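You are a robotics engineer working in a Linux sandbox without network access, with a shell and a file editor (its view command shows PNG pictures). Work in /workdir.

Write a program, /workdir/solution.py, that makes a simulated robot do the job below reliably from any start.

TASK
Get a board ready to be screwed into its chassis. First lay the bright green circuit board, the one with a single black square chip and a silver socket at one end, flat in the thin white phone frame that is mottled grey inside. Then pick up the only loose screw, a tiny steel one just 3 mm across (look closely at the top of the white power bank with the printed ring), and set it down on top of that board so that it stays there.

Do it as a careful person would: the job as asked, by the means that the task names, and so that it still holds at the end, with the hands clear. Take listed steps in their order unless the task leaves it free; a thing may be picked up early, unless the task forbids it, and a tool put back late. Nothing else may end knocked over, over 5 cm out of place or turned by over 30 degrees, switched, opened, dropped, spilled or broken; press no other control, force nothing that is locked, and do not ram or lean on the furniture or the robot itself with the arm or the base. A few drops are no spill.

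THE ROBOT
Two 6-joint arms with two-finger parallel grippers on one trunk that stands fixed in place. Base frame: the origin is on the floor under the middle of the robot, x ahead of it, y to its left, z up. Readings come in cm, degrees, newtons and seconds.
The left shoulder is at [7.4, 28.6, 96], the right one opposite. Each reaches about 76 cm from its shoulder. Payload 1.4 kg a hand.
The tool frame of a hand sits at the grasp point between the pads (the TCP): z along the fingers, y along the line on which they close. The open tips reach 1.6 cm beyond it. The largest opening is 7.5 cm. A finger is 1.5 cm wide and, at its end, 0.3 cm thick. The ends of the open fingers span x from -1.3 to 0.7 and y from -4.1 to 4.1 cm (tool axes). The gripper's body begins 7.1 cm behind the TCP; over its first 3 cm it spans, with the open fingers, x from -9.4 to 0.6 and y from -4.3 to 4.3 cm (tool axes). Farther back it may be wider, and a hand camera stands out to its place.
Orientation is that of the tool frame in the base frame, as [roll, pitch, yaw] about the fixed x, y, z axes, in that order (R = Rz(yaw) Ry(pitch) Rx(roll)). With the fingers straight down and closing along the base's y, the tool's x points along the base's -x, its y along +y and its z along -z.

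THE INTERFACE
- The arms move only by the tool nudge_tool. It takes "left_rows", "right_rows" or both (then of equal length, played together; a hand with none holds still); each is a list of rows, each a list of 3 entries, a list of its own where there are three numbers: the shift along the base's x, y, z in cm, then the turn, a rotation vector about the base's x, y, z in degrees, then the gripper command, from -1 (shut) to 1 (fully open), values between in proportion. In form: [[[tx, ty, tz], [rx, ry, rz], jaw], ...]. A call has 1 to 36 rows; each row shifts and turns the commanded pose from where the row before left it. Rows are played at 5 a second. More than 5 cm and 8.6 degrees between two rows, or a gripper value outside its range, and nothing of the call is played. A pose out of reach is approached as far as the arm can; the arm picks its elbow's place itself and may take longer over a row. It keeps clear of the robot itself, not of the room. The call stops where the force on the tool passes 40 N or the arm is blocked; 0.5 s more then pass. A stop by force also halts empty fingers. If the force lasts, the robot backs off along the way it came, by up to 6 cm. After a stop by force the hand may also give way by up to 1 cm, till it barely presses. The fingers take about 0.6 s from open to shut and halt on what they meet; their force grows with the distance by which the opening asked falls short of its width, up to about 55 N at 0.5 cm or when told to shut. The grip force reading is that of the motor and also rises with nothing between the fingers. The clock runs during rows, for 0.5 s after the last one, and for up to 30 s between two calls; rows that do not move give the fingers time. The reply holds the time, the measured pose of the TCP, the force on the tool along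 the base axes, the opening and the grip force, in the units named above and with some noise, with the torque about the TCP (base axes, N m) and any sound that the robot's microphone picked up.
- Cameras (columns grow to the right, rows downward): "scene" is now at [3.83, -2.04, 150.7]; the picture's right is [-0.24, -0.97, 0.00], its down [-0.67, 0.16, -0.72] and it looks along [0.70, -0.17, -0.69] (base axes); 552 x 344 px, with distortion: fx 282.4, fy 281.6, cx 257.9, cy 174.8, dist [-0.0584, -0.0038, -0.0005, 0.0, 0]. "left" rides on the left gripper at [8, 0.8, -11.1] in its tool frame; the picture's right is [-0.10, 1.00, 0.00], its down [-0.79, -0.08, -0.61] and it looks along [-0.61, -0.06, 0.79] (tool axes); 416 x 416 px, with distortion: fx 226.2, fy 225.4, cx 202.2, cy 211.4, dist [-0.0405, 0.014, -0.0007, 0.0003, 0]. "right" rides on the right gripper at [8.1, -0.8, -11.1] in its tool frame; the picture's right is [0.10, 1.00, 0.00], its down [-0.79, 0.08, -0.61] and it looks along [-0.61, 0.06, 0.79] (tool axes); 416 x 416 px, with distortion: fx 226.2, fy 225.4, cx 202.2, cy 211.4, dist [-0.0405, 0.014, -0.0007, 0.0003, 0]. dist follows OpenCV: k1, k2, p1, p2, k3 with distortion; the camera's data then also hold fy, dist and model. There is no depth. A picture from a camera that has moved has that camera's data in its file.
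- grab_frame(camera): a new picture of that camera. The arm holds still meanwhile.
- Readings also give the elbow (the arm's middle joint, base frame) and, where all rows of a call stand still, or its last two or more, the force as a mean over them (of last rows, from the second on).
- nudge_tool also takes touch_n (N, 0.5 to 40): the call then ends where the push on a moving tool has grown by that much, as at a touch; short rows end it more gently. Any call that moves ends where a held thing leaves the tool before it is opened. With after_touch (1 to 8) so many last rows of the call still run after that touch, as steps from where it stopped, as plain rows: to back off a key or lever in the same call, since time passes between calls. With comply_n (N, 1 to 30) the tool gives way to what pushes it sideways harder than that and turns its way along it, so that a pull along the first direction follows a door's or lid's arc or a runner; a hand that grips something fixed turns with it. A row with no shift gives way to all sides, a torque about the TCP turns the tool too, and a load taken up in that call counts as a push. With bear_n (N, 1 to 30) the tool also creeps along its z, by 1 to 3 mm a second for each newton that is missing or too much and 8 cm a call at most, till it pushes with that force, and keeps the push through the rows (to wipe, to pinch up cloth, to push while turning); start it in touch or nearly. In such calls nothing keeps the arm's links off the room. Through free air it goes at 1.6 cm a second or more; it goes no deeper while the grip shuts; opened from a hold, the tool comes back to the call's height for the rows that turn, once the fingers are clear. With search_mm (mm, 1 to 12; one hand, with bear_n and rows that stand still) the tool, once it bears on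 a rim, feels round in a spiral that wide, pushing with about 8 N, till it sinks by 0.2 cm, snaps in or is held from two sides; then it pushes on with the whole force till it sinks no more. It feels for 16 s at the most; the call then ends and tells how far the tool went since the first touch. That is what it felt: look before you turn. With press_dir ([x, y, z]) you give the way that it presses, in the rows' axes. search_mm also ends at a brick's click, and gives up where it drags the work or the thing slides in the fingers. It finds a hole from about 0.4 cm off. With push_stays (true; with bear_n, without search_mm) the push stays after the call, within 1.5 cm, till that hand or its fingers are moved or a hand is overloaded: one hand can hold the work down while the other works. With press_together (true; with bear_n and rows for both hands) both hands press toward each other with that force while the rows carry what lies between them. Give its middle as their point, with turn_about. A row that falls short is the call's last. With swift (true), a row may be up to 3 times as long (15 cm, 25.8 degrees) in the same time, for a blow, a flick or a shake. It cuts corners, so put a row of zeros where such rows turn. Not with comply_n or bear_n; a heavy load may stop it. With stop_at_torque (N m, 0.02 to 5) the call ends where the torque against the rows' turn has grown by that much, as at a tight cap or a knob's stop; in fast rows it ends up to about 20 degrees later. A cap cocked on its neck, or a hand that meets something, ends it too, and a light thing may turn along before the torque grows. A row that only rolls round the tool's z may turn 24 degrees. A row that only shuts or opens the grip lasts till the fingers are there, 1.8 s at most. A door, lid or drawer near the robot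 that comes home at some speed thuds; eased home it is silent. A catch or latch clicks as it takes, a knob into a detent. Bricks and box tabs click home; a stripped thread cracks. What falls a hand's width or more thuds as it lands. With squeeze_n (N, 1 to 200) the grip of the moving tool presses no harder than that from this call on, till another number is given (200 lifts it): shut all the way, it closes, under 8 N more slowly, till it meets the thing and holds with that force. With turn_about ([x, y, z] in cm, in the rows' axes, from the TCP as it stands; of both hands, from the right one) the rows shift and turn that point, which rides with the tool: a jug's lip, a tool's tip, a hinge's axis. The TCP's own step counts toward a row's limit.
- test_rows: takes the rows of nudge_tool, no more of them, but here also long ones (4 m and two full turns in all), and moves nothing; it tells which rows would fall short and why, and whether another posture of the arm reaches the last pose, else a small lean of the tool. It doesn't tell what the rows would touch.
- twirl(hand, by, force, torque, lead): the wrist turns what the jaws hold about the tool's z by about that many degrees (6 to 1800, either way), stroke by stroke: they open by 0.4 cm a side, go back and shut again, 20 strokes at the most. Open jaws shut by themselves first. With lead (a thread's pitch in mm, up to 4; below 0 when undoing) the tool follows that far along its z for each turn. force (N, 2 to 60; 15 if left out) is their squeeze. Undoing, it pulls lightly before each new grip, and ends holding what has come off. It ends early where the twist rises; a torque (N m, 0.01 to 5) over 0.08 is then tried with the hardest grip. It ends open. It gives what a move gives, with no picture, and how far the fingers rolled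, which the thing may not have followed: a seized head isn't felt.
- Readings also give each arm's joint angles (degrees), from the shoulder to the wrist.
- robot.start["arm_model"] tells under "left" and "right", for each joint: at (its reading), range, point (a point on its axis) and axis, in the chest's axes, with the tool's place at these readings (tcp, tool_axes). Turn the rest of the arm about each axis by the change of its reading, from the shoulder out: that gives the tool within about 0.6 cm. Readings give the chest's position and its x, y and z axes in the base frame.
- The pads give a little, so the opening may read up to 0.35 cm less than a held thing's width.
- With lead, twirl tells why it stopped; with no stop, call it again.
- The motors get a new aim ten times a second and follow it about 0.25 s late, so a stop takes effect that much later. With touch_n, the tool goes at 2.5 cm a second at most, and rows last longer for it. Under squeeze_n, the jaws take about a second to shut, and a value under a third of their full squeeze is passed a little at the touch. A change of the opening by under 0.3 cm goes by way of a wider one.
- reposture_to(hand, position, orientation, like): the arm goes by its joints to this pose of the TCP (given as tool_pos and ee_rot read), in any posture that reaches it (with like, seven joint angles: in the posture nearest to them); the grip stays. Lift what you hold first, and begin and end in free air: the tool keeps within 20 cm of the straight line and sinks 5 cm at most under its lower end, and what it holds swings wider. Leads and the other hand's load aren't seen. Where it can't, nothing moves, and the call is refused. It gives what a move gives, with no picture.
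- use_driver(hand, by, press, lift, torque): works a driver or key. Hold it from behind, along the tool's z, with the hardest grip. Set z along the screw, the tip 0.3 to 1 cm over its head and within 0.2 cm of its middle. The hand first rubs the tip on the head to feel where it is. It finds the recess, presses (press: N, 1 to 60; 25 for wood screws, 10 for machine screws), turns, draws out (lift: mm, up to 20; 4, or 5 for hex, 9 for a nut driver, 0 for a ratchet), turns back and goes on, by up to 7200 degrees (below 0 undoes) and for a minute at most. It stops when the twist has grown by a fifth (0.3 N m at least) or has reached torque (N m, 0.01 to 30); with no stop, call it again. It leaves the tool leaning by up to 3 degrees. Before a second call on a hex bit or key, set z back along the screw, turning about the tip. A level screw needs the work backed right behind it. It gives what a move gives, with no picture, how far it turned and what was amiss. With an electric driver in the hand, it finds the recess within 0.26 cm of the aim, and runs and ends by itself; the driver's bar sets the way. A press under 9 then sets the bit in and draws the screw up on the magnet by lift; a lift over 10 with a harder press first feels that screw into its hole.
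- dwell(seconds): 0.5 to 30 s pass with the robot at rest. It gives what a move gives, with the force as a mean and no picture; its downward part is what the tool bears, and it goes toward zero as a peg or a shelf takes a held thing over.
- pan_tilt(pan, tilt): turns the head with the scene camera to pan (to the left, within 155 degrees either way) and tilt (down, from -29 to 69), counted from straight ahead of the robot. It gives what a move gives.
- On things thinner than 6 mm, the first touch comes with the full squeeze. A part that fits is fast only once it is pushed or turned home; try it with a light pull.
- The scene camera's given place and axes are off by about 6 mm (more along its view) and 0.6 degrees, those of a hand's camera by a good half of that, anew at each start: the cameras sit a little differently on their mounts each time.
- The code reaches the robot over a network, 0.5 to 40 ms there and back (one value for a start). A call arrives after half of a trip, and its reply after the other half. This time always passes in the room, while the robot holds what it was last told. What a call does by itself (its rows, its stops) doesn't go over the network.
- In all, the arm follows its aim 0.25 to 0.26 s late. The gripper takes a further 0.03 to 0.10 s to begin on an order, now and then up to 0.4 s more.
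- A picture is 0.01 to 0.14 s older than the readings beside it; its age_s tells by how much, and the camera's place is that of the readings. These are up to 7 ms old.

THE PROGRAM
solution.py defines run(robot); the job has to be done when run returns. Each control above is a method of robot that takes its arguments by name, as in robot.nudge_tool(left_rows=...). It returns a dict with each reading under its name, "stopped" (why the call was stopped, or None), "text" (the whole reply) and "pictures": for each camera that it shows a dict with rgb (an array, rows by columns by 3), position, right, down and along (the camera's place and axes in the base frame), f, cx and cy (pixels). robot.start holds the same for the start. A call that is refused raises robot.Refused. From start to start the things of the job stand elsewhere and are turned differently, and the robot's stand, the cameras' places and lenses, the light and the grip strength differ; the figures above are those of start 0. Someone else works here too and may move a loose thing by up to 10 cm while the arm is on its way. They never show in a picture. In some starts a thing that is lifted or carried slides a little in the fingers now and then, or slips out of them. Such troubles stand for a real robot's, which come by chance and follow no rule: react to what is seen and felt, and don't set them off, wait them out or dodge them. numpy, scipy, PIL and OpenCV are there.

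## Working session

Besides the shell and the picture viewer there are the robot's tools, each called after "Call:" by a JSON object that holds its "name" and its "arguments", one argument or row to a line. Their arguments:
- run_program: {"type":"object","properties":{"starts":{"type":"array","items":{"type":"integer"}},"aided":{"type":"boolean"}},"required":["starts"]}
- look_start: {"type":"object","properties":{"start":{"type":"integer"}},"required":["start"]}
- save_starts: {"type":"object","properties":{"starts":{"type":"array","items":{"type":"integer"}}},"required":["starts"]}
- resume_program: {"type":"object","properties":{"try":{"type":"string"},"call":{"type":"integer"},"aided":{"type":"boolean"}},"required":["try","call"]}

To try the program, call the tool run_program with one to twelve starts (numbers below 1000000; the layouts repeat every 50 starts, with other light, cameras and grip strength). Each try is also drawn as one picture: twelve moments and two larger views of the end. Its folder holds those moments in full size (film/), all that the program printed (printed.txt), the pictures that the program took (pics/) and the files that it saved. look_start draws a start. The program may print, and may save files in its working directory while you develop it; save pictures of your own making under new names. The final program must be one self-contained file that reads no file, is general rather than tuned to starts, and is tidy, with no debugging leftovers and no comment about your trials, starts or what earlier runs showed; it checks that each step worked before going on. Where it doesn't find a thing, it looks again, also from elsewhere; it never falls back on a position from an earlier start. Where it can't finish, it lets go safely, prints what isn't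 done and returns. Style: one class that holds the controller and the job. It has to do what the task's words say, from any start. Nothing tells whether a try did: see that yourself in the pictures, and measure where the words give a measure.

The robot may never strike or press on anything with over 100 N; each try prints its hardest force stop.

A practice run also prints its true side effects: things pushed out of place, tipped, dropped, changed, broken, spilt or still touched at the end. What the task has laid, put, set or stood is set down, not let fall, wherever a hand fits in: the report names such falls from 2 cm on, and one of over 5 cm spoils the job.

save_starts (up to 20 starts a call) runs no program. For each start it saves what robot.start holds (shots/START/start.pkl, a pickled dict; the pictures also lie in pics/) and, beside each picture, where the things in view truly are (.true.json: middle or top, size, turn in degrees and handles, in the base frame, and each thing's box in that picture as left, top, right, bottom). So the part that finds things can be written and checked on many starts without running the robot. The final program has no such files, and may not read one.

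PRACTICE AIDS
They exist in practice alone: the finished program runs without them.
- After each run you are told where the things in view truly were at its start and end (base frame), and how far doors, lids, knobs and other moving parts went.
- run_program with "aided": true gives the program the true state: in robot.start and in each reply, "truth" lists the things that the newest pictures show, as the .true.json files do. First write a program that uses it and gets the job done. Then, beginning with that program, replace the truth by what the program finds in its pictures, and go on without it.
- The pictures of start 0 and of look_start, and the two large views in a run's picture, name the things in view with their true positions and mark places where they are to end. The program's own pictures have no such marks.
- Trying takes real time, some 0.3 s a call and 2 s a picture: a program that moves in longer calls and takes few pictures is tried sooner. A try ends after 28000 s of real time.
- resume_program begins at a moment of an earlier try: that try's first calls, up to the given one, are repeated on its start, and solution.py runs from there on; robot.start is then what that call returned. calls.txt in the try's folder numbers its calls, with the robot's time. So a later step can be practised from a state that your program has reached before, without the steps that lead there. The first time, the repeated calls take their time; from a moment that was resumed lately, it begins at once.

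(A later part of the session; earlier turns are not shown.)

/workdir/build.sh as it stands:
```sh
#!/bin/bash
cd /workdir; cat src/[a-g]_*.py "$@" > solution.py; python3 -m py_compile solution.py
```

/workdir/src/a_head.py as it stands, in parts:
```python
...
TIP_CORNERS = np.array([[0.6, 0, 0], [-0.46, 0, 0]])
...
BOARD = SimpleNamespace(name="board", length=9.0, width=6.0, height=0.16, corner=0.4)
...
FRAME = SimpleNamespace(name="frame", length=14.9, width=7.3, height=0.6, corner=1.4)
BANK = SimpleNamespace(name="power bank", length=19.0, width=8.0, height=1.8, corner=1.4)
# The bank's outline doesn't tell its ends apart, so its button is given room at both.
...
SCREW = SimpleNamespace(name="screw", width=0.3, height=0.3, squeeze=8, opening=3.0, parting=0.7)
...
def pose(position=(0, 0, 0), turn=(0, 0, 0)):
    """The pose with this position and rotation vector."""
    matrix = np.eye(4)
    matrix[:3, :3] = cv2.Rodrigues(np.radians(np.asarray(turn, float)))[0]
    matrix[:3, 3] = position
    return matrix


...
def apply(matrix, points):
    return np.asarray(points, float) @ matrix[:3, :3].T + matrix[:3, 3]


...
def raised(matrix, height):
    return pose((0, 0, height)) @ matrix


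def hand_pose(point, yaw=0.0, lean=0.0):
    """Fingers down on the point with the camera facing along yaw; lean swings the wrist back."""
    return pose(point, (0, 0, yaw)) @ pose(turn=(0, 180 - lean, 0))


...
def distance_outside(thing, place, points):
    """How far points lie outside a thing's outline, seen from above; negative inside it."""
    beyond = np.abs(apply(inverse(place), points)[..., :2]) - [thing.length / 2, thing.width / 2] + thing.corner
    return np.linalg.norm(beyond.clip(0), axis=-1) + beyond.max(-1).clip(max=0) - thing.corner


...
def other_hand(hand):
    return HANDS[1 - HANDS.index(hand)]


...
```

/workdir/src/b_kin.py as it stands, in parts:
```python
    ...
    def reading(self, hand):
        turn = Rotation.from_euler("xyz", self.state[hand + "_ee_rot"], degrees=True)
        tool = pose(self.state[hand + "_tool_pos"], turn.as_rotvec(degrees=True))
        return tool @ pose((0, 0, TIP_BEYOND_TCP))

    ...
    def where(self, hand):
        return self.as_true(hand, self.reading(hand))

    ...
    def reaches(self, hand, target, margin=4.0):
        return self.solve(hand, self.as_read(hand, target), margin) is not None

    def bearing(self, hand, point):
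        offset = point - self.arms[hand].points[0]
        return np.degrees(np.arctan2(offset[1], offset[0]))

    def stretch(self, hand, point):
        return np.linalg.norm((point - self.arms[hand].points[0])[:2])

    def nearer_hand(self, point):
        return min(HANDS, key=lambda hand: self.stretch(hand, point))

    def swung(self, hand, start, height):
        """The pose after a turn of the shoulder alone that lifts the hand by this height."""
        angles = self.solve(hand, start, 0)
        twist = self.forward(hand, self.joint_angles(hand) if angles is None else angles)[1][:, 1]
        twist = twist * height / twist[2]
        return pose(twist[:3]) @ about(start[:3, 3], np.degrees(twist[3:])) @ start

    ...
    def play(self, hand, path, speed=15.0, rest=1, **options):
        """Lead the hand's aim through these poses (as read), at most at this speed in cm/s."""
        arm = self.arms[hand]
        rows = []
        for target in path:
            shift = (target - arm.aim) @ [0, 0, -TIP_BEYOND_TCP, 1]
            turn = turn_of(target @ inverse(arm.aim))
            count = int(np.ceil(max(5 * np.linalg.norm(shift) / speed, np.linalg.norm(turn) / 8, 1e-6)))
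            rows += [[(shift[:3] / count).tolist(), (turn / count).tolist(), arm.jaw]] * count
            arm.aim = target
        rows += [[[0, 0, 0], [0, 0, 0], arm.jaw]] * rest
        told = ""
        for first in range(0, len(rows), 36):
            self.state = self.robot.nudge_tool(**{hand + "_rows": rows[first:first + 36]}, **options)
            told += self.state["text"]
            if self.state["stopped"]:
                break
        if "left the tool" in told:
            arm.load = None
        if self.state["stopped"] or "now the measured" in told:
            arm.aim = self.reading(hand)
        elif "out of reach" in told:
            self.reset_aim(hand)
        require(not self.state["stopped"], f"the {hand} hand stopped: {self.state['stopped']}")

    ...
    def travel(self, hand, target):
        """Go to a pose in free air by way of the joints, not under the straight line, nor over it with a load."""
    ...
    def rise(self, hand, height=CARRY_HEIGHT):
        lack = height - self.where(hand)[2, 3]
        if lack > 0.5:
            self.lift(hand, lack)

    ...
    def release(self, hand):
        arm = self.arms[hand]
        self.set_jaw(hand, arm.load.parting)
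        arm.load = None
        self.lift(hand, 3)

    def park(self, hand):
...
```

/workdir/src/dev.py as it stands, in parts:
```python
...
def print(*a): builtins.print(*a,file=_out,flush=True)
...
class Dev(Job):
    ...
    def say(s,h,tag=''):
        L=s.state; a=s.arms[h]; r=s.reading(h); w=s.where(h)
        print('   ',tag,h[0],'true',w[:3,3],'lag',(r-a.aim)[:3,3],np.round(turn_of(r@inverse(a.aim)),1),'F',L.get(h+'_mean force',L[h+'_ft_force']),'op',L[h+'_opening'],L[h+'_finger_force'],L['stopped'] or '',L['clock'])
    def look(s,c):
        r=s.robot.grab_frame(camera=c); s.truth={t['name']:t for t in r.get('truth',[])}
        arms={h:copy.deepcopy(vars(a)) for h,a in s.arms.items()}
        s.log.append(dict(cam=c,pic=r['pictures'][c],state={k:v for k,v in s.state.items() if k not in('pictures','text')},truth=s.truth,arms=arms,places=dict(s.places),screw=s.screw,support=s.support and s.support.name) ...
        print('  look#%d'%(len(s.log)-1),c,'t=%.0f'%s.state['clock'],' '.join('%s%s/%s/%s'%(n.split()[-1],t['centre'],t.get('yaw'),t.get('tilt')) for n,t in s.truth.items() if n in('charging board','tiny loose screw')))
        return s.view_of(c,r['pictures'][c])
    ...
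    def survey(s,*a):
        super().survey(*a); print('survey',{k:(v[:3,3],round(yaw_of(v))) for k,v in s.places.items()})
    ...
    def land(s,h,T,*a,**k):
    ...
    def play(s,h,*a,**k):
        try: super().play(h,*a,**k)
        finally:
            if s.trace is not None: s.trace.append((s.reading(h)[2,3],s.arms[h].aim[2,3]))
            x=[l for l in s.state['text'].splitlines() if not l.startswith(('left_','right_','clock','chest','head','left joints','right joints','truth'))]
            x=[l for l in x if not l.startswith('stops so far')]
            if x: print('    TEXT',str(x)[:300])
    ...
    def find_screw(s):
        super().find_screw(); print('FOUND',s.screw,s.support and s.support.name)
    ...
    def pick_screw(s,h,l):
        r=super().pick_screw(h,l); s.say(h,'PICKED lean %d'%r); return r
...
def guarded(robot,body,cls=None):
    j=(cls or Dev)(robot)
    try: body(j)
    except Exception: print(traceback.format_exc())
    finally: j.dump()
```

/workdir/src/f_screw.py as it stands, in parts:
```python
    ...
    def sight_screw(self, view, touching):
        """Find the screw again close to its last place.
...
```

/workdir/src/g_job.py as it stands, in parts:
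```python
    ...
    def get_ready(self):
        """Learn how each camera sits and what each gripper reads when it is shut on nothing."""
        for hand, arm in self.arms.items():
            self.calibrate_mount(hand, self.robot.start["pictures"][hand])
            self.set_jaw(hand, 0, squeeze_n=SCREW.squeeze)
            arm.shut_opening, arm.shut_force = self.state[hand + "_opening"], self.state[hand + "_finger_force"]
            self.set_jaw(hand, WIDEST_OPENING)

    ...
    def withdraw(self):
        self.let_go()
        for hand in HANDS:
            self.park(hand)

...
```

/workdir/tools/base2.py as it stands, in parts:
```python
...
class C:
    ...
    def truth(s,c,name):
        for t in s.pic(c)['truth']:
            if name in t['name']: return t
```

View /workdir/view/a.png

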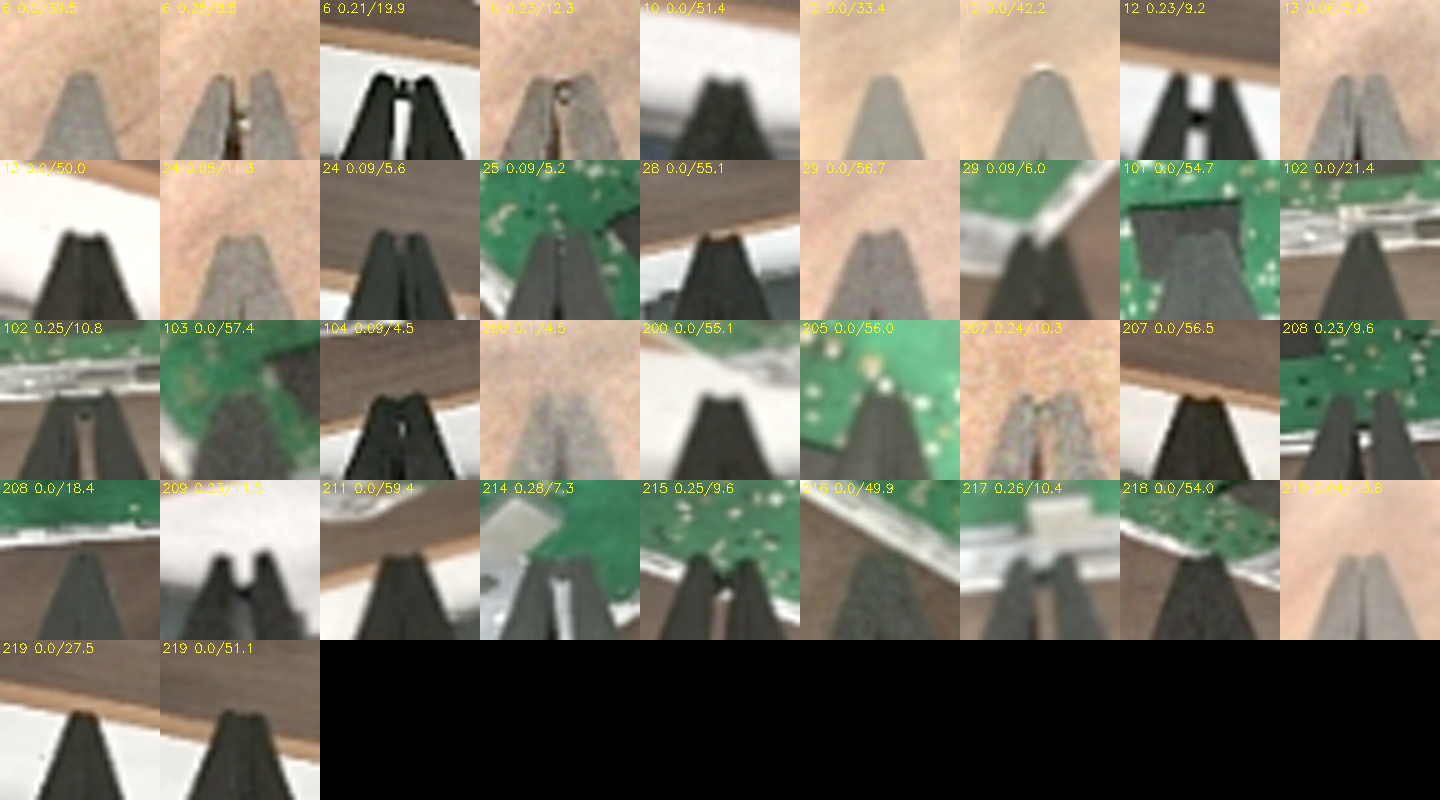

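```bash
cd /workdir; ls runs | sed 's/_.*//' | uniq | tr '\n' ' ' | tail -c 80; echo; grep -h CYCLE runs/03[4-9]_*/out.txt runs/04[01]_*/out.txt | wc -l; grep -h CYCLE runs/041_*/out.txt | sed 's/CYCLE //; s/#[0-9]* //' | cut -c1-150 | sort -k3,3 | head -60
```

```text
024 025 026 027 028 029 030 031 032 033 034 035 036 037 038 039 040 041 042 043 
195
bank was 0 cfg 4 0 0.25 8 TROUBLE the left hand can't reach its goal
bank was 0 cfg 4 0 0.25 8 TROUBLE the screw is no longer where it was
bank was 0 cfg 4 0 0.25 8 x -0.02 y -0.10 d -0.01 -0.00 -0.01 0.00/55 up 0.00/55 put 32 0.00/55 from 8.6 to 0.6 tilt 0
bank was 0 cfg 4 0 0.25 8 x -0.09 y -0.06 d 0.12 -0.10 0.38 0.00/43 up 0.00/43 put 20 0.00/43 from 0.2 to 10.2 tilt 0
bank was 0 cfg 4 0 0.25 8 x -0.12 y -0.12 d 0.01 0.07 0.02 0.00/48 up 0.00/48 put 40 0.00/49 from 6.7 to 1.6 tilt 116
bank was 0 cfg 4 0.2 0.25 3 TROUBLE the left hand can't reach its goal
bank was 0 cfg 4 0.2 0.25 3 TROUBLE the left hand can't reach its goal
bank was 0 cfg 4 0.2 0.25 3 x 0.16 y 0.13 d 0.01 -0.01 0.02 0.11/2 up 0.11/2 put 20 0.11/2 from 10.4 to 0.1 tilt 0
bank was 0 cfg 4 0.2 0.25 3 x 0.21 y -0.00 d 0.10 0.04 0.11 0.00/43 up 0.00/43 put 46 0.00/44 from 0.8 to 9.4 tilt 0
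bank was 0 cfg 4 0.2 0.25 3 x 0.22 y 0.12 d 0.01 -0.02 0.04 0.09/4 up 0.09/4 put 32 0.09/5 from 8.1 to 0.3 tilt 0
bank was 0 cfg 4 0.2 0.25 8 TROUBLE the left hand can't reach its goal
bank was 0 cfg 4 0.2 0.25 8 TROUBLE the left hand can't reach its goal
bank was 0 cfg 4 0.2 0.25 8 TROUBLE the left hand can't reach its goal
bank was 0 cfg 4 0.2 0.25 8 TROUBLE the screw is no longer where it was
bank was 0 cfg 4 0.2 0.25 8 x 0.15 y 0.02 d -0.01 -0.03 0.02 0.00/56 up 0.00/55 put 20 0.00/55 from 8.8 to 0.5 tilt 0
bank was 0 cfg 4 0.2 0.25 8 x 0.31 y 0.11 d 0.02 0.01 0.05 0.00/56 up 0.00/56 put 40 0.00/56 from 6.6 to 0.3 tilt 0
bank was 0 cfg 4 0.2 0.25 8 x 0.35 y 0.09 d 0.01 -0.03 0.01 0.26/10 up 0.26/10 put 40 0.26/10 from 8.6 to 0.3 tilt 0
bank was 0 cfg 8 0.27 0.25 3 TROUBLE the screw is no longer where it was
bank was 0 cfg 8 0.27 0.25 3 TROUBLE the screw is no longer where it was
bank was 0 cfg 8 0.27 0.25 3 x 0.24 y -0.03 d -0.02 0.03 -0.00 0.07/8 up 0.07/9 put 44 0.07/9 from 9.2 to 0.3 tilt 0
bank was 0 cfg 8 0.27 0.25 3 x 0.26 y 0.09 d -0.01 0.02 0.02 0.09/6 up 0.09/4 put 46 0.09/6 from 10.5 to 0.2 tilt 0
bank was 0 cfg 8 0.27 0.25 3 x 0.44 y 0.09 d -0.08 -0.06 0.09 0.00/35 up 0.00/35 put 36 0.00/35 from 7.8 to 0.3 tilt 0
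bank was 0 cfg 8 0.27 0.25 3 x 0.46 y 0.04 d 0.00 0.00 0.00 0.00/55 up 0.00/54 put 24 0.00/54 from 9.5 to 0.3 tilt 0
bank was 0 cfg 8 0.27 0.25 8 x 0.23 y -0.09 d 0.16 -0.03 0.02 0.00/55 up 0.00/55 put 24 0.00/56 from 10.2 to 0.2 tilt 0
bank was 0 cfg 8 0.27 0.25 8 x 0.32 y 0.06 d 0.05 0.03 0.11 0.00/44 up 0.00/43 put 46 0.00/44 from 0.4 to 8.4 tilt 0
bank was 0 cfg 8 0.27 0.25 8 x 0.38 y -0.00 d 0.19 0.00 0.32 0.00/43 up 0.00/42 put 44 0.00/42 from 0.3 to 10.7 tilt 0
wood was 0 cfg 4 0 0.25 8 TROUBLE the left hand doesn't come down where it should
wood was 0 cfg 4 0 0.25 8 TROUBLE the left hand doesn't come down where it should
wood was 0 cfg 4 0 0.25 8 x 0.04 y 0.02 d 0.00 -0.01 0.00 0.00/44 up 0.00/43 put 46 0.00/43 from 0.1 to 9.1 tilt 0
wood was 0 cfg 4 0 0.25 8 x 0.07 y 0.01 d -0.00 -0.01 -0.00 0.22/19 up 0.22/19 put 40 0.22/19 from 8.3 to 0.1 tilt 0
wood was 0 cfg 4 0 0.25 8 x 0.08 y 0.06 d 0.06 0.02 0.13 0.07/9 up 0.07/10 put 20 0.07/9 from 9.0 to 0.3 tilt 0
wood was 0 cfg 4 0 0.25 8 x 0.15 y 0.11 d -0.02 -0.01 0.00 0.25/10 up 0.25/10 put 20 0.25/9 from 8.6 to 0.0 tilt 0
wood was 0 cfg 4 0.2 0.25 3 x 0.14 y -0.06 d -0.01 0.02 -0.01 0.00/32 up 0.00/32 put 20 0.00/32 from 0.2 to 7.6 tilt 0
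wood was 0 cfg 4 0.2 0.25 3 x 0.31 y -0.15 d -0.08 0.12 0.01 0.27/6 up 0.27/6 put 20 0.27/6 from 9.2 to 0.2 tilt 0
wood was 0 cfg 4 0.2 0.25 8 x 0.21 y -0.02 d -0.01 -0.03 -0.02 0.00/44 up 0.00/44 put 32 0.00/44 from 0.2 to 8.7 tilt 0
wood was 0 cfg 4 0.2 0.25 8 x 0.30 y -0.06 d 0.00 0.01 0.00 0.25/12 SLIP LOST
wood was 0 cfg 8 0.27 0.25 3 TROUBLE the left hand doesn't come down where it should
wood was 0 cfg 8 0.27 0.25 3 x 0.13 y -0.03 d -0.09 -0.05 -0.02 0.00/41 up 0.00/41 put 36 0.00/41 from 1.5 to 7.5 tilt 0
wood was 0 cfg 8 0.27 0.25 3 x 0.39 y -0.08 d -0.01 -0.02 -0.00 0.25/8 up 0.25/7 put 44 0.25/7 from 9.8 to 0.1 tilt 0
wood was 0 cfg 8 0.27 0.25 8 TROUBLE the left hand doesn't come down where it should
wood was 0 cfg 8 0.27 0.25 8 x 0.27 y -0.12 d 0.07 -0.00 0.05 0.03/13 SLIP from 0.4 to 0.6 tilt 0
wood was 0 cfg 8 0.27 0.25 8 x 0.27 y 0.16 d 0.02 -0.03 0.00 0.25/11 up 0.25/10 put 36 0.25/10 from 7.5 to 0.1 tilt 0
wood was 0 cfg 8 0.27 0.25 8 x 0.34 y 0.03 d 0.00 -0.02 0.00 0.25/8 up 0.25/8 put 36 0.25/8 from 10.0 to 0.1 tilt 0
wood was 116 cfg 4 0.2 0.25 3 TROUBLE creep
wood was 116 cfg 4 0.2 0.25 8 TROUBLE the left hand doesn't come down where it should
wood was 116 cfg 8 0.27 0.25 8 TROUBLE the left hand doesn't come down where it should
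```

```bash
cd /workdir; grep -H CYCLE runs/03[4-9]_*/out.txt runs/04[01]_*/out.txt | grep -E "was (1[0-9][0-9]|9[0-9])" | grep -v TROUBLE | sed 's/runs.//; s/\/out.txt:CYCLE//; s/#[0-9]* //' | cut -c1-170; echo; grep -H CYCLE runs/03[4-9]_*/out.txt runs/04[01]_*/out.txt | grep -E "was (0|None)" | grep -E "tilt (1[0-9][0-9]|9[0-9])" | sed 's/runs.//; s/\/out.txt:CYCLE//; s/#[0-9]* //' | cut -c1-170
```

```text
040_start19 1 bank was 116 lean 16 38 l0.62,0.10 l0.08,0.11 c0.07,0.13 shut0.08,0.12=0.25/10 rel=0.25/10 -> tilt 0 off 1.4

041_start13 bank was 0 cfg 4 0 0.25 8 x -0.12 y -0.12 d 0.01 0.07 0.02 0.00/48 up 0.00/48 put 40 0.00/49 from 6.7 to 1.6 tilt 116
```

```bash
cd /workdir; for r in 034 035 036 037 038 039 040; do echo "== $r $(grep -h CYCLE runs/${r}_*/out.txt | wc -l)"; grep -h CYCLE runs/${r}_*/out.txt | grep -v TROUBLE | head -2 | cut -c1-200; done; echo; grep -H CYCLE runs/03[4-9]_*/out.txt runs/040_*/out.txt | grep -E "(tilt|was) *(1[0-9][0-9]|9[0-9])" | grep -v TROUBLE | sed 's/runs.//; s/\/out.txt:CYCLE//; s/#[0-9]* //' | cut -c1-190
```

```text
== 034 4
CYCLE r lean 4 loc [ 0.17 -0.19  0.13] #25 was [] 0.32/0 0.25/8 up 0.28/8 put 40 0.25/7
CYCLE r lean 10 loc [ 0.7  -0.05  0.05] #43 was [0] 0.28/6 up 0.28/6 put 46 0.28/7
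== 035 42
CYCLE r lean 8 loc [ 0.61 -0.13  0.05] #24 was [0] 0.19/0
CYCLE r lean 16 loc [ 0.44 -0.01  0.11] #28 was [0] 0.26/0 0.16/0
== 036 66
CYCLE l lean 8 loc [-0.26  0.15  0.11] #23 was [] 0.06/5 dx -0.18 dz 0.04 up 0.06/6 put 36 0.06/5 from 2.4 to 0.6
CYCLE l lean 16 loc [-0.02  0.04  0.  ] #28 was [0] 0.06/7 dx -0.16 dz 0.01 up 0.06/8 put 28 0.06/8 from 2.4 to 0.5
== 037 0
== 038 0
== 039 4
== 040 33
CYCLE 0 bank was 0 lean 16 38 l0.25,0.13 l0.23,-0.00 l-0.02,0.02 c-0.01,0.07 shut-0.02,0.04=0.00/48 shut-0.02,0.04=0.00/48 rel=0.00/48 -> tilt 0 off 1.9
CYCLE 1 wood was 0 lean 16 38 l0.94,-0.11 l0.15,-0.13 l-0.19,-0.11 l-0.00,0.02 c0.03,0.00 shut0.07,-0.01=0.00/51 shut0.07,-0.01=0.00/50 rel=0.00/50 -> tilt 0 off 1.5

040_start19 1 bank was 116 lean 16 38 l0.62,0.10 l0.08,0.11 c0.07,0.13 shut0.08,0.12=0.25/10 rel=0.25/10 -> tilt 0 off 1.4
```

```bash
cd /workdir; cat > /tmp/t15.py <<'E'
XO=[.17]
def resting_pose(point, yaw, lean):
    hand = hand_pose(point, yaw, lean) @ pose((-XO[0] - lean / 130, 0, 0))
    return raised(hand, point[2] - apply(hand, TIP_CORNERS)[:, 2].min())
class Dev3(Dev):
    tilt=None; tpos=None; tyaw=None; note=''
    def look(s,c):
        v=super().look(c); t=s.truth.get('tiny loose screw')
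        if t: s.tilt=t['tilt']; s.tpos=np.array(t['centre']); s.tyaw=t['yaw']
        return v
    def spot(s,view,thing,radius=13.):
        return super().spot(view,thing,radius=0 if s.bare_view else radius)
    def is_over(s,h,T,tol):
        m=(s.where(h)-T)[:2,3]; u=T[:2,1]/np.linalg.norm(T[:2,1]); s.m=np.array([m@[u[1],-u[0]],m@u]); s.L=np.degrees(np.arccos(-T[2,2])); s.z0=s.reading(h)[2,3]
        return super().is_over(h,T,tol)
    def set_jaw(s,h,o,**k):
        try: super().set_jaw(h,o,**k)
        finally:
            if o==0 and hasattr(s,'m'): s.note='L%.0f x %.2f y %.2f dz %.2f grip %.2f/%.0f'%(s.L,XO[0]+s.L/130+s.m[0],s.m[1],s.reading(h)[2,3]-s.z0,s.state[h+'_opening']-s.arms[h].shut_opening,s.state[h+'_finger_force'])
def check(j,h):
    j.tilt=j.tpos=None
    for k in range(2):
        y=j.bearing(h,j.screw); P=apply(pose(j.screw,(0,0,y)),(5.5+.3*k,0,0)); P[2]=max(j.screw[2]+1.3,77.6)
        if distance_outside(BANK,j.places['power bank'],P)<2.5 or distance_outside(FRAME,j.places['frame'],P)<2.5: P[2]=79
        for lean in range(32-16*k,46,4):
            T=resting_pose(P,y,lean)
            if j.reaches(h,T): break
        j.travel(h,raised(T,2)); j.travel(h,T); j.look(h); j.rise(h,80)
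        if j.tilt is not None: return
def place(j,w):
    j.support=BANK if distance_outside(BANK,j.places['power bank'],w)<0 else None; j.screw=np.r_[w[:2],77.8 if j.support else 76]
def body(j):
    j.get_ready(); j.survey(); rng=np.random.default_rng(int(j.places['board'][0,3]*100))
    j.find_screw(); j.bare_view=SimpleNamespace(name='left'); bad=0; j.tilt=0
    G=np.array([(x,y,76.) for x in range(34,48,2) for y in range(-24,4,2)]); gap=np.min([distance_outside(t,j.places[t.name],G) for t in (BANK,FRAME,BOARD)],0)
    for n in range(N):
      h='left' if j.support or j.screw[1]>-6 else 'right'; a=j.arms[h]
      score=np.minimum(gap,8)-.4*np.array([max(0,j.stretch(h,g)-48) for g in G])-.02*np.abs(G[:,1]); home=G[score.argmax()]
      XO[0]=rng.choice(XS); drop=rng.choice(DROPS); j.note=''; was=j.tilt; R=['CYCLE',h[0],'bank' if j.support else 'wood','was',j.tilt]; S=j.screw.copy()
      try:
        try: j.pick_screw(h,8)
        except RuntimeError as e:
            R+=[j.note,'FAIL',str(e)[-22:].replace(' ','_')]; a.load=None; j.rise(h,80); w2=S
        else:
            R+=[j.note,'#%d'%len(j.log)]; j.tilt=None; j.look(h); R+=['held',j.tilt]
            try:
                T=resting_pose(home,j.bearing(h,home),10); j.travel(h,raised(T,3.2)); j.land(h,T,(2.5,2.5),1.6); z=j.reading(h)[2,3]
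                if drop:
                    for k in range(6):
                        j.play(h,[j.swung(h,a.aim,.9 if k==0 else .25)],speed=3)
                        if j.reading(h)[2,3]-z>drop-.12: break
                R+=['drop %.2f'%(j.reading(h)[2,3]-z)]
            except RuntimeError as e: R.append('SLIP' if 'left the' in str(e) else 'ERR '+str(e))
            w2=j.where(h)[:3,3]; a.load=SCREW; j.release(h); place(j,w2); j.rise(h,80)
        check(j,h)
        if j.tpos is not None and np.linalg.norm((j.tpos-w2)[:2])>2.5: place(j,j.tpos)
        try: j.travel(h,resting_pose(j.screw+[0,0,3.5],j.bearing(h,j.screw),10)); j.sight_screw(j.look(h),False)
        except RuntimeError:
            try:
                j.find_screw(); h=j.nearer_hand(j.screw); j.park(other_hand(h)); check(j,h)
            except RuntimeError: print(*R,'LOST'); break
        print(*R,'-> tilt',j.tilt,'off %.1f'%np.linalg.norm((j.screw-w2)[:2]))
      except RuntimeError as e:
        print(*R,'TROUBLE',e); bad+=1
        if bad>2: break
        a.load=None; j.rise(h); j.find_screw(); h=j.nearer_hand(j.screw); j.park(other_hand(h)); check(j,h)
    j.withdraw()
def run(robot): guarded(robot,body,Dev3)
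E
echo 'N=14; XS=[.05,.17,.3]; DROPS=[.4,.8,1.3]' > /tmp/c15.py; ./build.sh src/dev.py /tmp/c15.py /tmp/t15.py
```

```text
(no output)
```

Call:
{"name": "run_program", "arguments": {
  "starts": [3,4,11,16,17,21,35,2],
  "aided": true
}}

```text
start 3: the program ran to its end; ended at 271 s after 128 calls; force stops 0; side effects: loose screw on the floor; loose screw was dropped, not set down; picture: runs/044_start3/film.png
truly, at the start (base frame, cm): charging board middle [49.6, -23.9, 76.3], turned 64.0 degrees; white phone frame middle [55.8, -5.2, 76.3], turned 153.0 degrees; power bank button middle [50.4, 6.9, 77.9], slid to -0.0 (shut 0.0, open 0.2); wireless power bank middle [47.9, 15.0, 76.9], turned 0.0 degrees; red opened phone middle [68.5, 7.0, 76.4], turned -90.0 degrees
truly, at the end (base frame, cm): charging board middle [49.6, -23.9, 76.3], turned 64.0 degrees; white phone frame middle [55.8, -5.2, 76.3], turned 153.0 degrees; wireless power bank middle [47.9, 15.0, 76.9], turned 0.0 degrees; power bank button middle [50.4, 6.9, 77.9], slid to -0.0 (shut 0.0, open 0.2)
truly, parts that move: power bank button slides from 0 (shut) to 2 (open) mm: -0 at the start, -0 to -0 on the way, -0 at the end; hot plate power button slides from 0 (shut) to 2 (open) mm: -0 at the start, -0 to -0 on the way, -0 at the end; hot plate dial turns from -50 (shut) to 50 (open) degrees: -50 at the start, -50 to -50 on the way, -50 at the end; charger power button slides from 0 (shut) to 2 (open) mm: -0 at the start, -0 to -0 on the way, -0 at the end; charger lid turns from 0 (shut) to 105 (open) degrees: -0 at the start, -0 to -0 on the way, -0 at the end; alcohol spray bottle trigger turns from 0 (shut) to 20 (open) degrees: -0 at the start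, -0 to -0 on the way, -0 at the end

start 4: the program ran to its end; ended at 246 s after 127 calls; force stops 0; side effects: loose screw on the floor; loose screw was dropped, not set down; picture: runs/044_start4/film.png
truly, at the start (base frame, cm): charging board middle [53.5, -16.9, 76.3], turned -58.0 degrees; white phone frame middle [62.5, -3.6, 76.3], turned -16.0 degrees; wireless power bank middle [52.9, 15.0, 76.9], turned 0.0 degrees; power bank button middle [55.4, 6.9, 77.9], slid to -0.0 (shut 0.0, open 0.2)
truly, at the end (base frame, cm): charging board middle [53.5, -16.9, 76.3], turned -58.0 degrees; white phone frame middle [62.5, -3.6, 76.3], turned -16.0 degrees; wireless power bank middle [52.9, 15.0, 76.9], turned 0.0 degrees
truly, parts that move: power bank button slides from 0 (shut) to 2 (open) mm: -0 at the start, -0 to -0 on the way, -0 at the end; hot plate power button slides from 0 (shut) to 2 (open) mm: -0 at the start, -0 to -0 on the way, -0 at the end; hot plate dial turns from -50 (shut) to 50 (open) degrees: -50 at the start, -50 to -50 on the way, -50 at the end; charger power button slides from 0 (shut) to 2 (open) mm: -0 at the start, -0 to -0 on the way, -0 at the end; charger lid turns from 0 (shut) to 105 (open) degrees: -0 at the start, -0 to -0 on the way, -0 at the end; alcohol spray bottle trigger turns from 0 (shut) to 20 (open) degrees: -0 at the start, -0 to -0 on the way, -0 at the end; right mat lid turns from 0 (shut) to 142 (open) degrees: -0 at the start, -0 to -0 on the way, -0 at the end

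start 11: the program ran to its end; ended at 1510 s after 923 calls; force stops 0; side effects: loose screw tipped; picture: runs/044_start11/film.png
truly, at the start (base frame, cm): charging board middle [36.4, -16.1, 76.3], turned -80.0 degrees; white phone frame middle [57.6, -11.0, 76.3], turned 105.0 degrees; power bank button middle [45.4, 6.9, 77.9], slid to -0.0 (shut 0.0, open 0.2); wireless power bank middle [42.9, 15.0, 76.9], turned 0.0 degrees; red opened phone middle [63.5, 7.0, 76.4], turned -90.0 degrees
truly, at the end (base frame, cm): charging board middle [36.4, -16.1, 76.3], turned -80.0 degrees; white phone frame middle [57.6, -11.0, 76.3], turned 105.0 degrees; wireless power bank middle [42.9, 15.0, 76.9], turned 0.0 degrees; power bank button middle [45.4, 6.9, 77.9], slid to -0.0 (shut 0.0, open 0.2)
truly, parts that move: power bank button slides from 0 (shut) to 2 (open) mm: -0 at the start, -0 to -0 on the way, -0 at the end; hot plate power button slides from 0 (shut) to 2 (open) mm: -0 at the start, -0 to -0 on the way, -0 at the end; hot plate dial turns from -50 (shut) to 50 (open) degrees: -50 at the start, -50 to -50 on the way, -50 at the end

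start 16: the program ran to its end; ended at 1521 s after 916 calls; force stops 0; side effects: loose screw tipped; picture: runs/044_start16/film.png
truly, at the start (base frame, cm): charging board middle [48.8, -27.4, 76.3], turned -178.0 degrees; white phone frame middle [50.9, -15.2, 76.3], turned 175.0 degrees; power bank button middle [45.4, 6.9, 77.9], slid to -0.0 (shut 0.0, open 0.2); wireless power bank middle [42.9, 15.0, 76.9], turned 0.0 degrees; red opened phone middle [63.5, 7.0, 76.4], turned -90.0 degrees
truly, at the end (base frame, cm): charging board middle [48.8, -27.4, 76.3], turned -178.0 degrees; white phone frame middle [50.9, -15.2, 76.3], turned 175.0 degrees; wireless power bank middle [42.8, 14.9, 76.9], turned 0.0 degrees; power bank button middle [45.4, 6.8, 77.9], slid to -0.0 (shut 0.0, open 0.2)
truly, parts that move: power bank button slides from 0 (shut) to 2 (open) mm: -0 at the start, -0 to -0 on the way, -0 at the end; hot plate power button slides from 0 (shut) to 2 (open) mm: -0 at the start, -0 to -0 on the way, -0 at the end; hot plate dial turns from -50 (shut) to 50 (open) degrees: -50 at the start, -50 to -50 on the way, -50 at the end

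start 17: the program ran to its end; ended at 1037 s after 697 calls; force stops 0; side effects: none; picture: runs/044_start17/film.png
truly, at the start (base frame, cm): charging board middle [44.1, -17.0, 76.3], turned -114.0 degrees; white phone frame middle [57.1, -2.7, 76.3], turned 150.0 degrees; power bank button middle [50.4, 11.9, 77.9], slid to -0.0 (shut 0.0, open 0.2); wireless power bank middle [47.9, 20.0, 76.9], turned 0.0 degrees
truly, at the end (base frame, cm): charging board middle [44.1, -17.0, 76.3], turned -114.0 degrees; white phone frame middle [57.1, -2.7, 76.3], turned 150.0 degrees; wireless power bank middle [47.9, 20.0, 76.9], turned 0.0 degrees
truly, parts that move: power bank button slides from 0 (shut) to 2 (open) mm: -0 at the start, -0 to -0 on the way, -0 at the end; hot plate dial turns from -50 (shut) to 50 (open) degrees: -50 at the start, -50 to -50 on the way, -50 at the end; hot plate power button slides from 0 (shut) to 2 (open) mm: -0 at the start, -0 to -0 on the way, -0 at the end

start 21: the program ran to its end; ended at 1252 s after 923 calls; force stops 1, the hardest at 40 N; side effects: loose screw tipped; picture: runs/044_start21/film.png
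truly, at the start (base frame, cm): charging board middle [36.4, -8.7, 76.3], turned -123.0 degrees; white phone frame middle [48.0, -7.0, 76.3], turned -90.0 degrees; wireless power bank middle [42.9, 10.0, 76.9], turned 0.0 degrees; power bank button middle [45.4, 1.9, 77.9], slid to -0.0 (shut 0.0, open 0.2); red opened phone middle [63.5, 2.0, 76.4], turned -90.0 degrees; hot plate dial middle [78.5, -12.8, 78.8], turned to -50.0 degrees (shut -50.0, open 50.0)
truly, at the end (base frame, cm): charging board middle [36.4, -8.7, 76.3], turned -123.0 degrees; white phone frame middle [48.0, -7.0, 76.3], turned -90.0 degrees; wireless power bank middle [42.9, 10.0, 76.9], turned 0.0 degrees
truly, parts that move: power bank button slides from 0 (shut) to 2 (open) mm: -0 at the start, -0 to -0 on the way, -0 at the end; hot plate dial turns from -50 (shut) to 50 (open) degrees: -50 at the start, -50 to -50 on the way, -50 at the end; hot plate power button slides from 0 (shut) to 2 (open) mm: -0 at the start, -0 to -0 on the way, -0 at the end

start 35: the program ran to its end; ended at 898 s after 626 calls; force stops 0; side effects: none; picture: runs/044_start35/film.png
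truly, at the start (base frame, cm): charging board middle [33.9, -26.2, 76.3], turned -77.0 degrees; white phone frame middle [58.6, -11.3, 76.3], turned -78.0 degrees; power bank button middle [45.4, 6.9, 77.9], slid to -0.0 (shut 0.0, open 0.2); wireless power bank middle [42.9, 15.0, 76.9], turned 0.0 degrees; red opened phone middle [63.5, 7.0, 76.4], turned -90.0 degrees
truly, at the end (base frame, cm): charging board middle [33.9, -26.2, 76.3], turned -77.0 degrees; white phone frame middle [58.6, -11.3, 76.3], turned -78.0 degrees; wireless power bank middle [42.9, 15.0, 76.9], turned 0.0 degrees; power bank button middle [45.4, 6.9, 77.9], slid to -0.0 (shut 0.0, open 0.2)
truly, parts that move: power bank button slides from 0 (shut) to 2 (open) mm: -0 at the start, -0 to -0 on the way, -0 at the end; hot plate dial turns from -50 (shut) to 50 (open) degrees: -50 at the start, -50 to -50 on the way, -50 at the end; hot plate power button slides from 0 (shut) to 2 (open) mm: -0 at the start, -0 to -0 on the way, -0 at the end

start 2: the program ran to its end; ended at 438 s after 219 calls; force stops 0; side effects: loose screw tipped; loose screw on the floor; loose screw was dropped, not set down; picture: runs/044_start2/film.png
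truly, at the start (base frame, cm): charging board middle [43.8, -22.4, 76.3], turned 109.0 degrees; white phone frame middle [56.0, -8.0, 76.3], turned 145.0 degrees; power bank button middle [55.4, 6.9, 77.9], slid to -0.0 (shut 0.0, open 0.2); wireless power bank middle [52.9, 15.0, 76.9], turned 0.0 degrees
truly, at the end (base frame, cm): charging board middle [43.8, -22.4, 76.3], turned 109.0 degrees; white phone frame middle [56.0, -8.0, 76.3], turned 145.0 degrees; wireless power bank middle [52.9, 15.0, 76.9], turned 0.0 degrees
truly, parts that move: power bank button slides from 0 (shut) to 2 (open) mm: -0 at the start, -0 to -0 on the way, -0 at the end; hot plate dial turns from -50 (shut) to 50 (open) degrees: -50 at the start, -50 to -50 on the way, -50 at the end; hot plate power button slides from 0 (shut) to 2 (open) mm: -0 at the start, -0 to -0 on the way, -0 at the end; charger power button slides from 0 (shut) to 2 (open) mm: -0 at the start, -0 to -0 on the way, -0 at the end; charger lid turns from 0 (shut) to 105 (open) degrees: -0 at the start, -0 to -0 on the way, -0 at the end; soldering iron power button slides from 0 (shut) to 2 (open) mm: -0 at the start, -0 to -0 on the way, -0 at the end; alcohol spray bottle trigger turns from 0 (shut) to 20 (open) degrees: -0 at the start, -0 to -0 on the way, -0 at the end
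```

```bash
cd /workdir; for d in runs/044_*; do echo "== ${d#*start}"; grep -h -E "CYCLE|Error" $d/out.txt | sed 's/CYCLE //' | cut -c1-150; done; grep -n -B3 -A6 "PICKED" runs/044_start3/out.txt | grep -E "landed|trace|TEXT" | cut -c1-200
```

```text
== 11
l bank was 0  FAIL no_longer_where_it_was -> tilt 0 off 10.1
l bank was 0 L8 x 0.21 y -0.11 dz 0.05 grip 0.07/5 #11 held None drop 1.23 -> tilt 0 off 0.9
l wood was 0 L8 x 0.14 y 0.05 dz 0.03 grip 0.11/3 #20 held 6 drop 0.81 -> tilt 0 off 0.3
l wood was 0 L8 x 0.21 y 0.02 dz 0.03 grip 0.00/59 #27 held 11 drop 0.32 -> tilt 0 off 0.3
l wood was 0 L8 x 0.54 y 0.11 dz -0.02 grip 0.26/10 #33 held 4 drop 0.94 -> tilt 0 off 0.1
l wood was 0 L8 x 0.38 y 0.09 dz -0.01 grip 0.23/19 #39 held 3 drop 0.93 -> tilt 0 off 0.1
l wood was 0 L8 x 0.27 y 0.03 dz 0.06 grip 0.00/58 #48 held 8 drop 0.31 -> tilt 0 off 0.2
l wood was 0  FAIL ng_away_from_the_screw -> tilt 0 off 0.1
l wood was 0 L8 x 0.34 y -0.02 dz 0.20 grip 0.01/40 FAIL ngers_missed_the_screw -> tilt 0 off 0.6
l wood was 0 L8 x 0.22 y -0.02 dz 0.02 grip 0.26/10 #77 held 4 drop 0.39 -> tilt 0 off 0.2
l wood was 0 L8 x 0.56 y 0.05 dz 0.04 grip 0.26/10 #89 held 4 drop 0.52 -> tilt 0 off 0.2
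l wood was 0 L8 x 0.29 y -0.18 dz -0.02 grip 0.27/6 #98 held 4 drop 0.37 -> tilt 90 off 0.6
l wood was 90  FAIL ng_away_from_the_screw -> tilt 90 off 0.1
l wood was 90 L8 x 0.28 y -0.03 dz 0.00 grip 0.23/20 #120 held 86 drop 0.65 -> tilt 116 off 0.1
== 16
l bank was 0 L8 x 0.20 y -0.06 dz 0.23 grip 0.00/39 FAIL ngers_missed_the_screw -> tilt 0 off 0.5
l bank was 0 L8 x 0.41 y 0.01 dz 0.28 grip 0.00/39 FAIL ngers_missed_the_screw -> tilt 0 off 0.0
l bank was 0 L8 x 0.41 y 0.09 dz 0.01 grip 0.08/6 #19 held None drop 0.92 -> tilt 0 off 1.1
l wood was 0 L8 x 0.39 y -0.03 dz 0.03 grip 0.04/7 #29 held None drop 0.37 -> tilt 115 off 0.5
l wood was 115 L8 x 0.20 y -0.15 dz 0.00 grip 0.25/11 #35 held None drop 0.54 -> tilt 115 off 0.4
l wood was 115  FAIL e_down_where_it_should -> tilt 115 off 0.0
l wood was 115 L8 x 0.50 y -0.14 dz 0.00 grip 0.25/10 #50 held None drop 0.65 -> tilt 115 off 0.3
l wood was 115 L8 x 0.28 y -0.24 dz -0.00 grip 0.22/18 #56 held None drop 0.72 -> tilt 115 off 0.3
l wood was 115  FAIL ng_away_from_the_screw -> tilt 115 off 2.0
l wood was 115 L8 x 0.39 y -0.14 dz -0.00 grip 0.02/0 FAIL ngers_missed_the_screw -> tilt 90 off 1.5
l wood was 90  FAIL e_down_where_it_should -> tilt 90 off 0.0
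l wood was 90  FAIL e_down_where_it_should -> tilt 90 off 0.0
l wood was 90  FAIL ng_away_from_the_screw -> tilt 115 off 1.5
l wood was 115 L8 x 0.50 y -0.22 dz -0.00 grip 0.24/11 #118 held None drop 0.66 -> tilt 116 off 0.3
== 17
l bank was 0  FAIL no_longer_where_it_was -> tilt 0 off 8.4
l bank was 0 L8 x 0.33 y -0.04 dz 0.00 grip 0.27/11 #11 held None drop 0.36 -> tilt 0 off 0.2
l wood was 0 L8 x 0.28 y -0.13 dz 0.01 grip 0.23/21 #19 held None drop 0.77 -> tilt 0 off 0.1
l wood was 0 L8 x 0.57 y -0.17 dz 0.02 grip 0.27/11 #25 held None drop 0.94 -> tilt 0 off 0.9
l wood was 0 L8 x 0.31 y -0.03 dz 0.05 grip 0.08/4 #31 held None drop 0.88 -> tilt 0 off 0.8
l wood was 0 L8 x 0.48 y -0.02 dz 0.00 grip 0.23/12 #36 held None drop 0.88 -> tilt 0 off 0.5
l wood was 0 L8 x 0.35 y -0.06 dz 0.29 grip 0.00/31 FAIL ngers_missed_the_screw -> tilt 115 off 0.5
l wood was 115 L8 x 0.56 y 0.03 dz 0.00 grip 0.23/10 #47 held None drop 0.37 -> tilt 116 off 0.4
l wood was 116 L8 x 0.35 y -0.21 dz 0.01 grip 0.23/10 #53 held None drop 0.33 -> tilt 0 off 0.3
l wood was 0 L8 x 0.16 y -0.00 dz 0.05 grip 0.00/34 #59 held None drop 0.22 -> tilt 0 off 0.3
l wood was 0 L8 x 0.44 y -0.24 dz 0.03 grip 0.27/10 #64 held None drop 0.26 -> tilt 0 off 0.4
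l wood was 0 L8 x 0.36 y -0.11 dz 0.06 grip 0.00/49 #73 held None drop 0.23 -> tilt 0 off 0.3
l wood was 0  FAIL ng_away_from_the_screw -> tilt 0 off 0.9
l wood was 0 L8 x 0.07 y 0.06 dz 0.07 grip 0.23/20 #88 held None drop 0.17 -> tilt 0 off 0.2
== 2
l bank was 0  FAIL no_longer_where_it_was -> tilt 0 off 7.9
l bank was 0 L18 x 0.25 y 0.08 dz -0.00 grip 0.23/9 #13 held None drop 0.48 -> tilt None off 19.8
l bank was None  FAIL no_longer_where_it_was LOST
== 21
l bank was 0 L8 x 0.26 y 0.03 dz 0.03 grip 0.10/5 #7 held None drop 0.98 -> tilt 0 off 0.2
l wood was 0 L8 x 0.03 y -0.05 dz 0.00 grip 0.06/8 #13 held None drop 1.08 -> tilt 0 off 0.1
l wood was 0 L8 x 0.28 y 0.01 dz 0.02 grip 0.00/49 #19 held None drop 0.76 -> tilt 0 off 1.0
l wood was 0 L8 x 0.40 y -0.09 dz -0.00 grip 0.24/12 #25 held None drop 0.48 -> tilt 0 off 1.2
l wood was 0 L8 x 0.33 y -0.23 dz 0.29 grip 0.20/0 FAIL ngers_missed_the_screw -> tilt 0 off 0.1
l wood was 0 L8 x 0.16 y -0.16 dz -0.00 grip 0.24/12 #36 held None drop 0.63 -> tilt 0 off 0.1
l wood was 0 L8 x 0.02 y -0.19 dz 0.00 grip 0.00/50 #42 held None drop 0.28 -> tilt 0 off 0.9
l wood was 0 L8 x 0.12 y -0.20 dz 0.00 grip 0.07/6 #48 held None drop 0.37 -> tilt 0 off 0.8
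l wood was 0 L8 x 0.19 y -0.22 dz 0.00 grip 0.24/12 #54 held None drop 0.45 -> tilt 115 off 0.6
l wood was 115 L8 x 0.09 y -0.21 dz 0.00 grip 0.23/11 #60 held None drop 0.55 -> tilt 116 off 0.9
l wood was 116 L8 x 0.40 y -0.22 dz -0.00 grip 0.25/11 #66 held None drop 0.35 -> tilt 116 off 1.1
l wood was 116 L8 x 0.19 y -0.05 dz -0.01 grip 0.24/10 #77 held None drop 0.36 -> tilt 116 off 1.1
l wood was 116 L8 x 0.33 y -0.24 dz 0.02 grip 0.25/10 #85 held None drop 0.25 -> tilt 93 off 1.2
l wood was 93  FAIL ng_away_from_the_screw -> tilt 116 off 1.7
== 3
l bank was 0 L8 x 0.46 y -0.03 dz 0.01 grip 0.24/10 #7 held None drop 0.37 LOST
== 35
l bank was 0  FAIL no_longer_where_it_was -> tilt 0 off 7.6
l bank was 0 L8 x 0.22 y -0.10 dz 0.04 grip 0.00/50 #11 held None drop 0.91 -> tilt 0 off 1.3
l wood was 0 L8 x 0.15 y 0.03 dz 0.02 grip 0.00/53 #19 held None drop 0.65 -> tilt 0 off 0.3
l wood was 0 L8 x 0.05 y -0.03 dz 0.01 grip 0.27/6 #25 held None drop 0.69 -> tilt 0 off 0.4
l wood was 0 L8 x 0.22 y 0.17 dz 0.01 grip 0.00/53 #32 held None drop 0.96 -> tilt 0 off 0.2
l wood was 0 L8 x 0.18 y 0.14 dz 0.02 grip 0.00/53 #38 held None drop 0.78 -> tilt 0 off 0.4
l wood was 0 L8 x 0.30 y 0.01 dz -0.00 grip 0.27/8 #47 held None drop 0.34 -> tilt 0 off 0.2
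l wood was 0 L8 x 0.21 y 0.19 dz 0.00 grip 0.00/53 #53 held None drop 0.46 -> tilt 115 off 0.9
l wood was 115 L8 x 0.16 y 0.11 dz -0.01 grip 0.25/10 #61 held None drop 0.85 -> tilt 115 off 0.3
l wood was 115 L8 x 0.44 y 0.17 dz 0.00 grip 0.24/12 #67 held None drop 0.35 -> tilt 115 off 0.0
l wood was 115 L8 x 0.18 y 0.11 dz 0.00 grip 0.22/11 #73 held None drop 1.05 -> tilt 115 off 0.3
l wood was 115 L8 x 0.33 y 0.06 dz -0.03 grip 0.22/11 #79 held None drop 1.04 -> tilt 115 off 0.3
l wood was 115 L8 x 0.31 y -0.12 dz 0.00 grip 0.25/8 #85 held None drop 0.86 -> tilt 0 off 0.9
l wood was 0 L8 x 0.57 y 0.22 dz 0.00 grip 0.22/8 #91 held None drop 0.47 -> tilt 0 off 0.2
== 4
l bank was 0 L10 x 0.41 y 0.18 dz 0.01 grip -0.01/50 #7 held None drop 0.50 LOST
33-    landed miss [ 0.05 -0.06  0.29] [-0.3 -0.3  0.1] l true [48.21 17.02 78.17] lag [ 0.23 -0.04  0.54] [-0.3 -0.6  0.1] F [3.8, -1.6, 2.7] op 2.99 0.1  56.5
39-    trace z-floor/aim-floor 1.98/1.60 1.97/1.25 1.93/0.90 1.85/0.55 1.88/1.42
41-    landed miss [-0.31 -0.06  0.28] [-0.4  0.8 -0. ] l true [33.94 -0.33 76.38] lag [ 0.11 -0.18  0.46] [-0.5 -0.4 -0.1] F [-1.3, 0.6, 2.2] op 0.24 9.6  75.2
42-    TEXT ['heard: thud, thud, thud']
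```

```bash
cd /workdir; ls runs/043_start209; grep -rl "tipped" runs/*/*.txt runs/*/*.json 2>/dev/null | head; for d in runs/02[4-9]_* runs/03[0-3]_* runs/04[23]_*; do [ -f $d/out.txt ] && t=$(grep -o "screw\[[^]]*\]/[^/]*/[0-9]*" $d/out.txt | awk -F/ '{printf "%s%s ", ($3>45?"LIE":"up"), ($3>45?$1:"")}' | tr ' ' '\n' | uniq | tr '\n' ' ' | cut -c1-150) && [[ "$t" == *LIE* ]] && echo "$d $t"; done; ls -d runs/02[4-9]_* runs/03[0-3]_* runs/04[23]_* | sed 's/_.*//' | uniq -c | tr '\n' ' '
```

```text
calls.txt
film
film.png
log.pkl
out.txt
pics
printed.txt
solution.py
runs/025_start34 up LIEscrew[43.4, 22.7, 78.0] LIEscrew[43.4, 22.7, 78.0] LIEscrew[43.4, 22.7, 78.0] 
runs/027_start14 up LIEscrew[43.5, 14.5, 78.0] LIEscrew[43.9, 14.5, 77.9] LIEscrew[43.9, 14.5, 77.9] LIEscrew[43.9, 14.5, 77.9] 
runs/027_start34 up LIEscrew[43.2, 22.3, 77.9] LIEscrew[43.2, 22.3, 77.9] LIEscrew[43.2, 22.3, 77.9] LIEscrew[43.2, 22.3, 77.9] LIEscrew[43.2, 22.3, 77.9] LIEscrew[43.
runs/027_start9 up LIEscrew[49.4, 20.1, 77.9] up 
runs/029_start11 up LIEscrew[43.1, 17.4, 77.9] LIEscrew[43.1, 17.4, 77.9] 
runs/029_start20 up LIEscrew[45.2, 20.7, 77.9] 
runs/030_start1 up LIEscrew[42.9, 21.9, 78.0] LIEscrew[42.8, 22.1, 77.9] LIEscrew[42.8, 22.1, 77.9] LIEscrew[42.8, 22.1, 77.9] LIEscrew[42.8, 22.1, 77.9] LIEscrew[42.
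runs/030_start22 up LIEscrew[40.6, 13.4, 77.9] LIEscrew[40.6, 13.4, 77.9] LIEscrew[40.6, 13.4, 77.9] LIEscrew[40.6, 13.4, 77.9] LIEscrew[40.6, 13.5, 77.9] LIEscrew[40.
runs/031_start0 up LIEscrew[47.8, -4.3, 76.1] 
runs/033_start12 up LIEscrew[52.5, 2.9, 77.9] LIEscrew[52.5, 2.9, 77.9] LIEscrew[52.5, 2.9, 77.9] LIEscrew[52.5, 2.9, 77.9] LIEscrew[52.5, 2.9, 77.9] LIEscrew[52.5, 2.
runs/033_start29 up LIEscrew[63.3, -10.0, 76.9] LIEscrew[63.3, -10.0, 76.9] LIEscrew[63.3, -10.0, 76.9] LIEscrew[63.3, -10.0, 76.9] LIEscrew[63.3, -10.0, 76.9] LIEscre
runs/043_start208 up LIEscrew[42.6, -9.7, 76.9] LIEscrew[42.6, -9.7, 76.9] LIEscrew[42.6, -9.7, 76.9] LIEscrew[42.6, -9.7, 76.9] LIEscrew[42.6, -9.7, 76.9] LIEscrew[42.
runs/043_start209 up LIEscrew[64.9, -0.3, 76.9] 
runs/043_start215 up LIEscrew[46.3, 5.1, 77.9] LIEscrew[46.3, 5.1, 77.9] LIEscrew[46.3, 5.1, 77.9] LIEscrew[46.3, 5.1, 77.9] LIEscrew[46.3, 5.1, 77.9] LIEscrew[46.3, 5.
      8 runs/024       6 runs/025       5 runs/026       4 runs/027       8 runs/028      10 runs/029       6 runs/030      10 runs/031       1 runs/032      12 runs/033      12 runs/042      12 runs/043 
```

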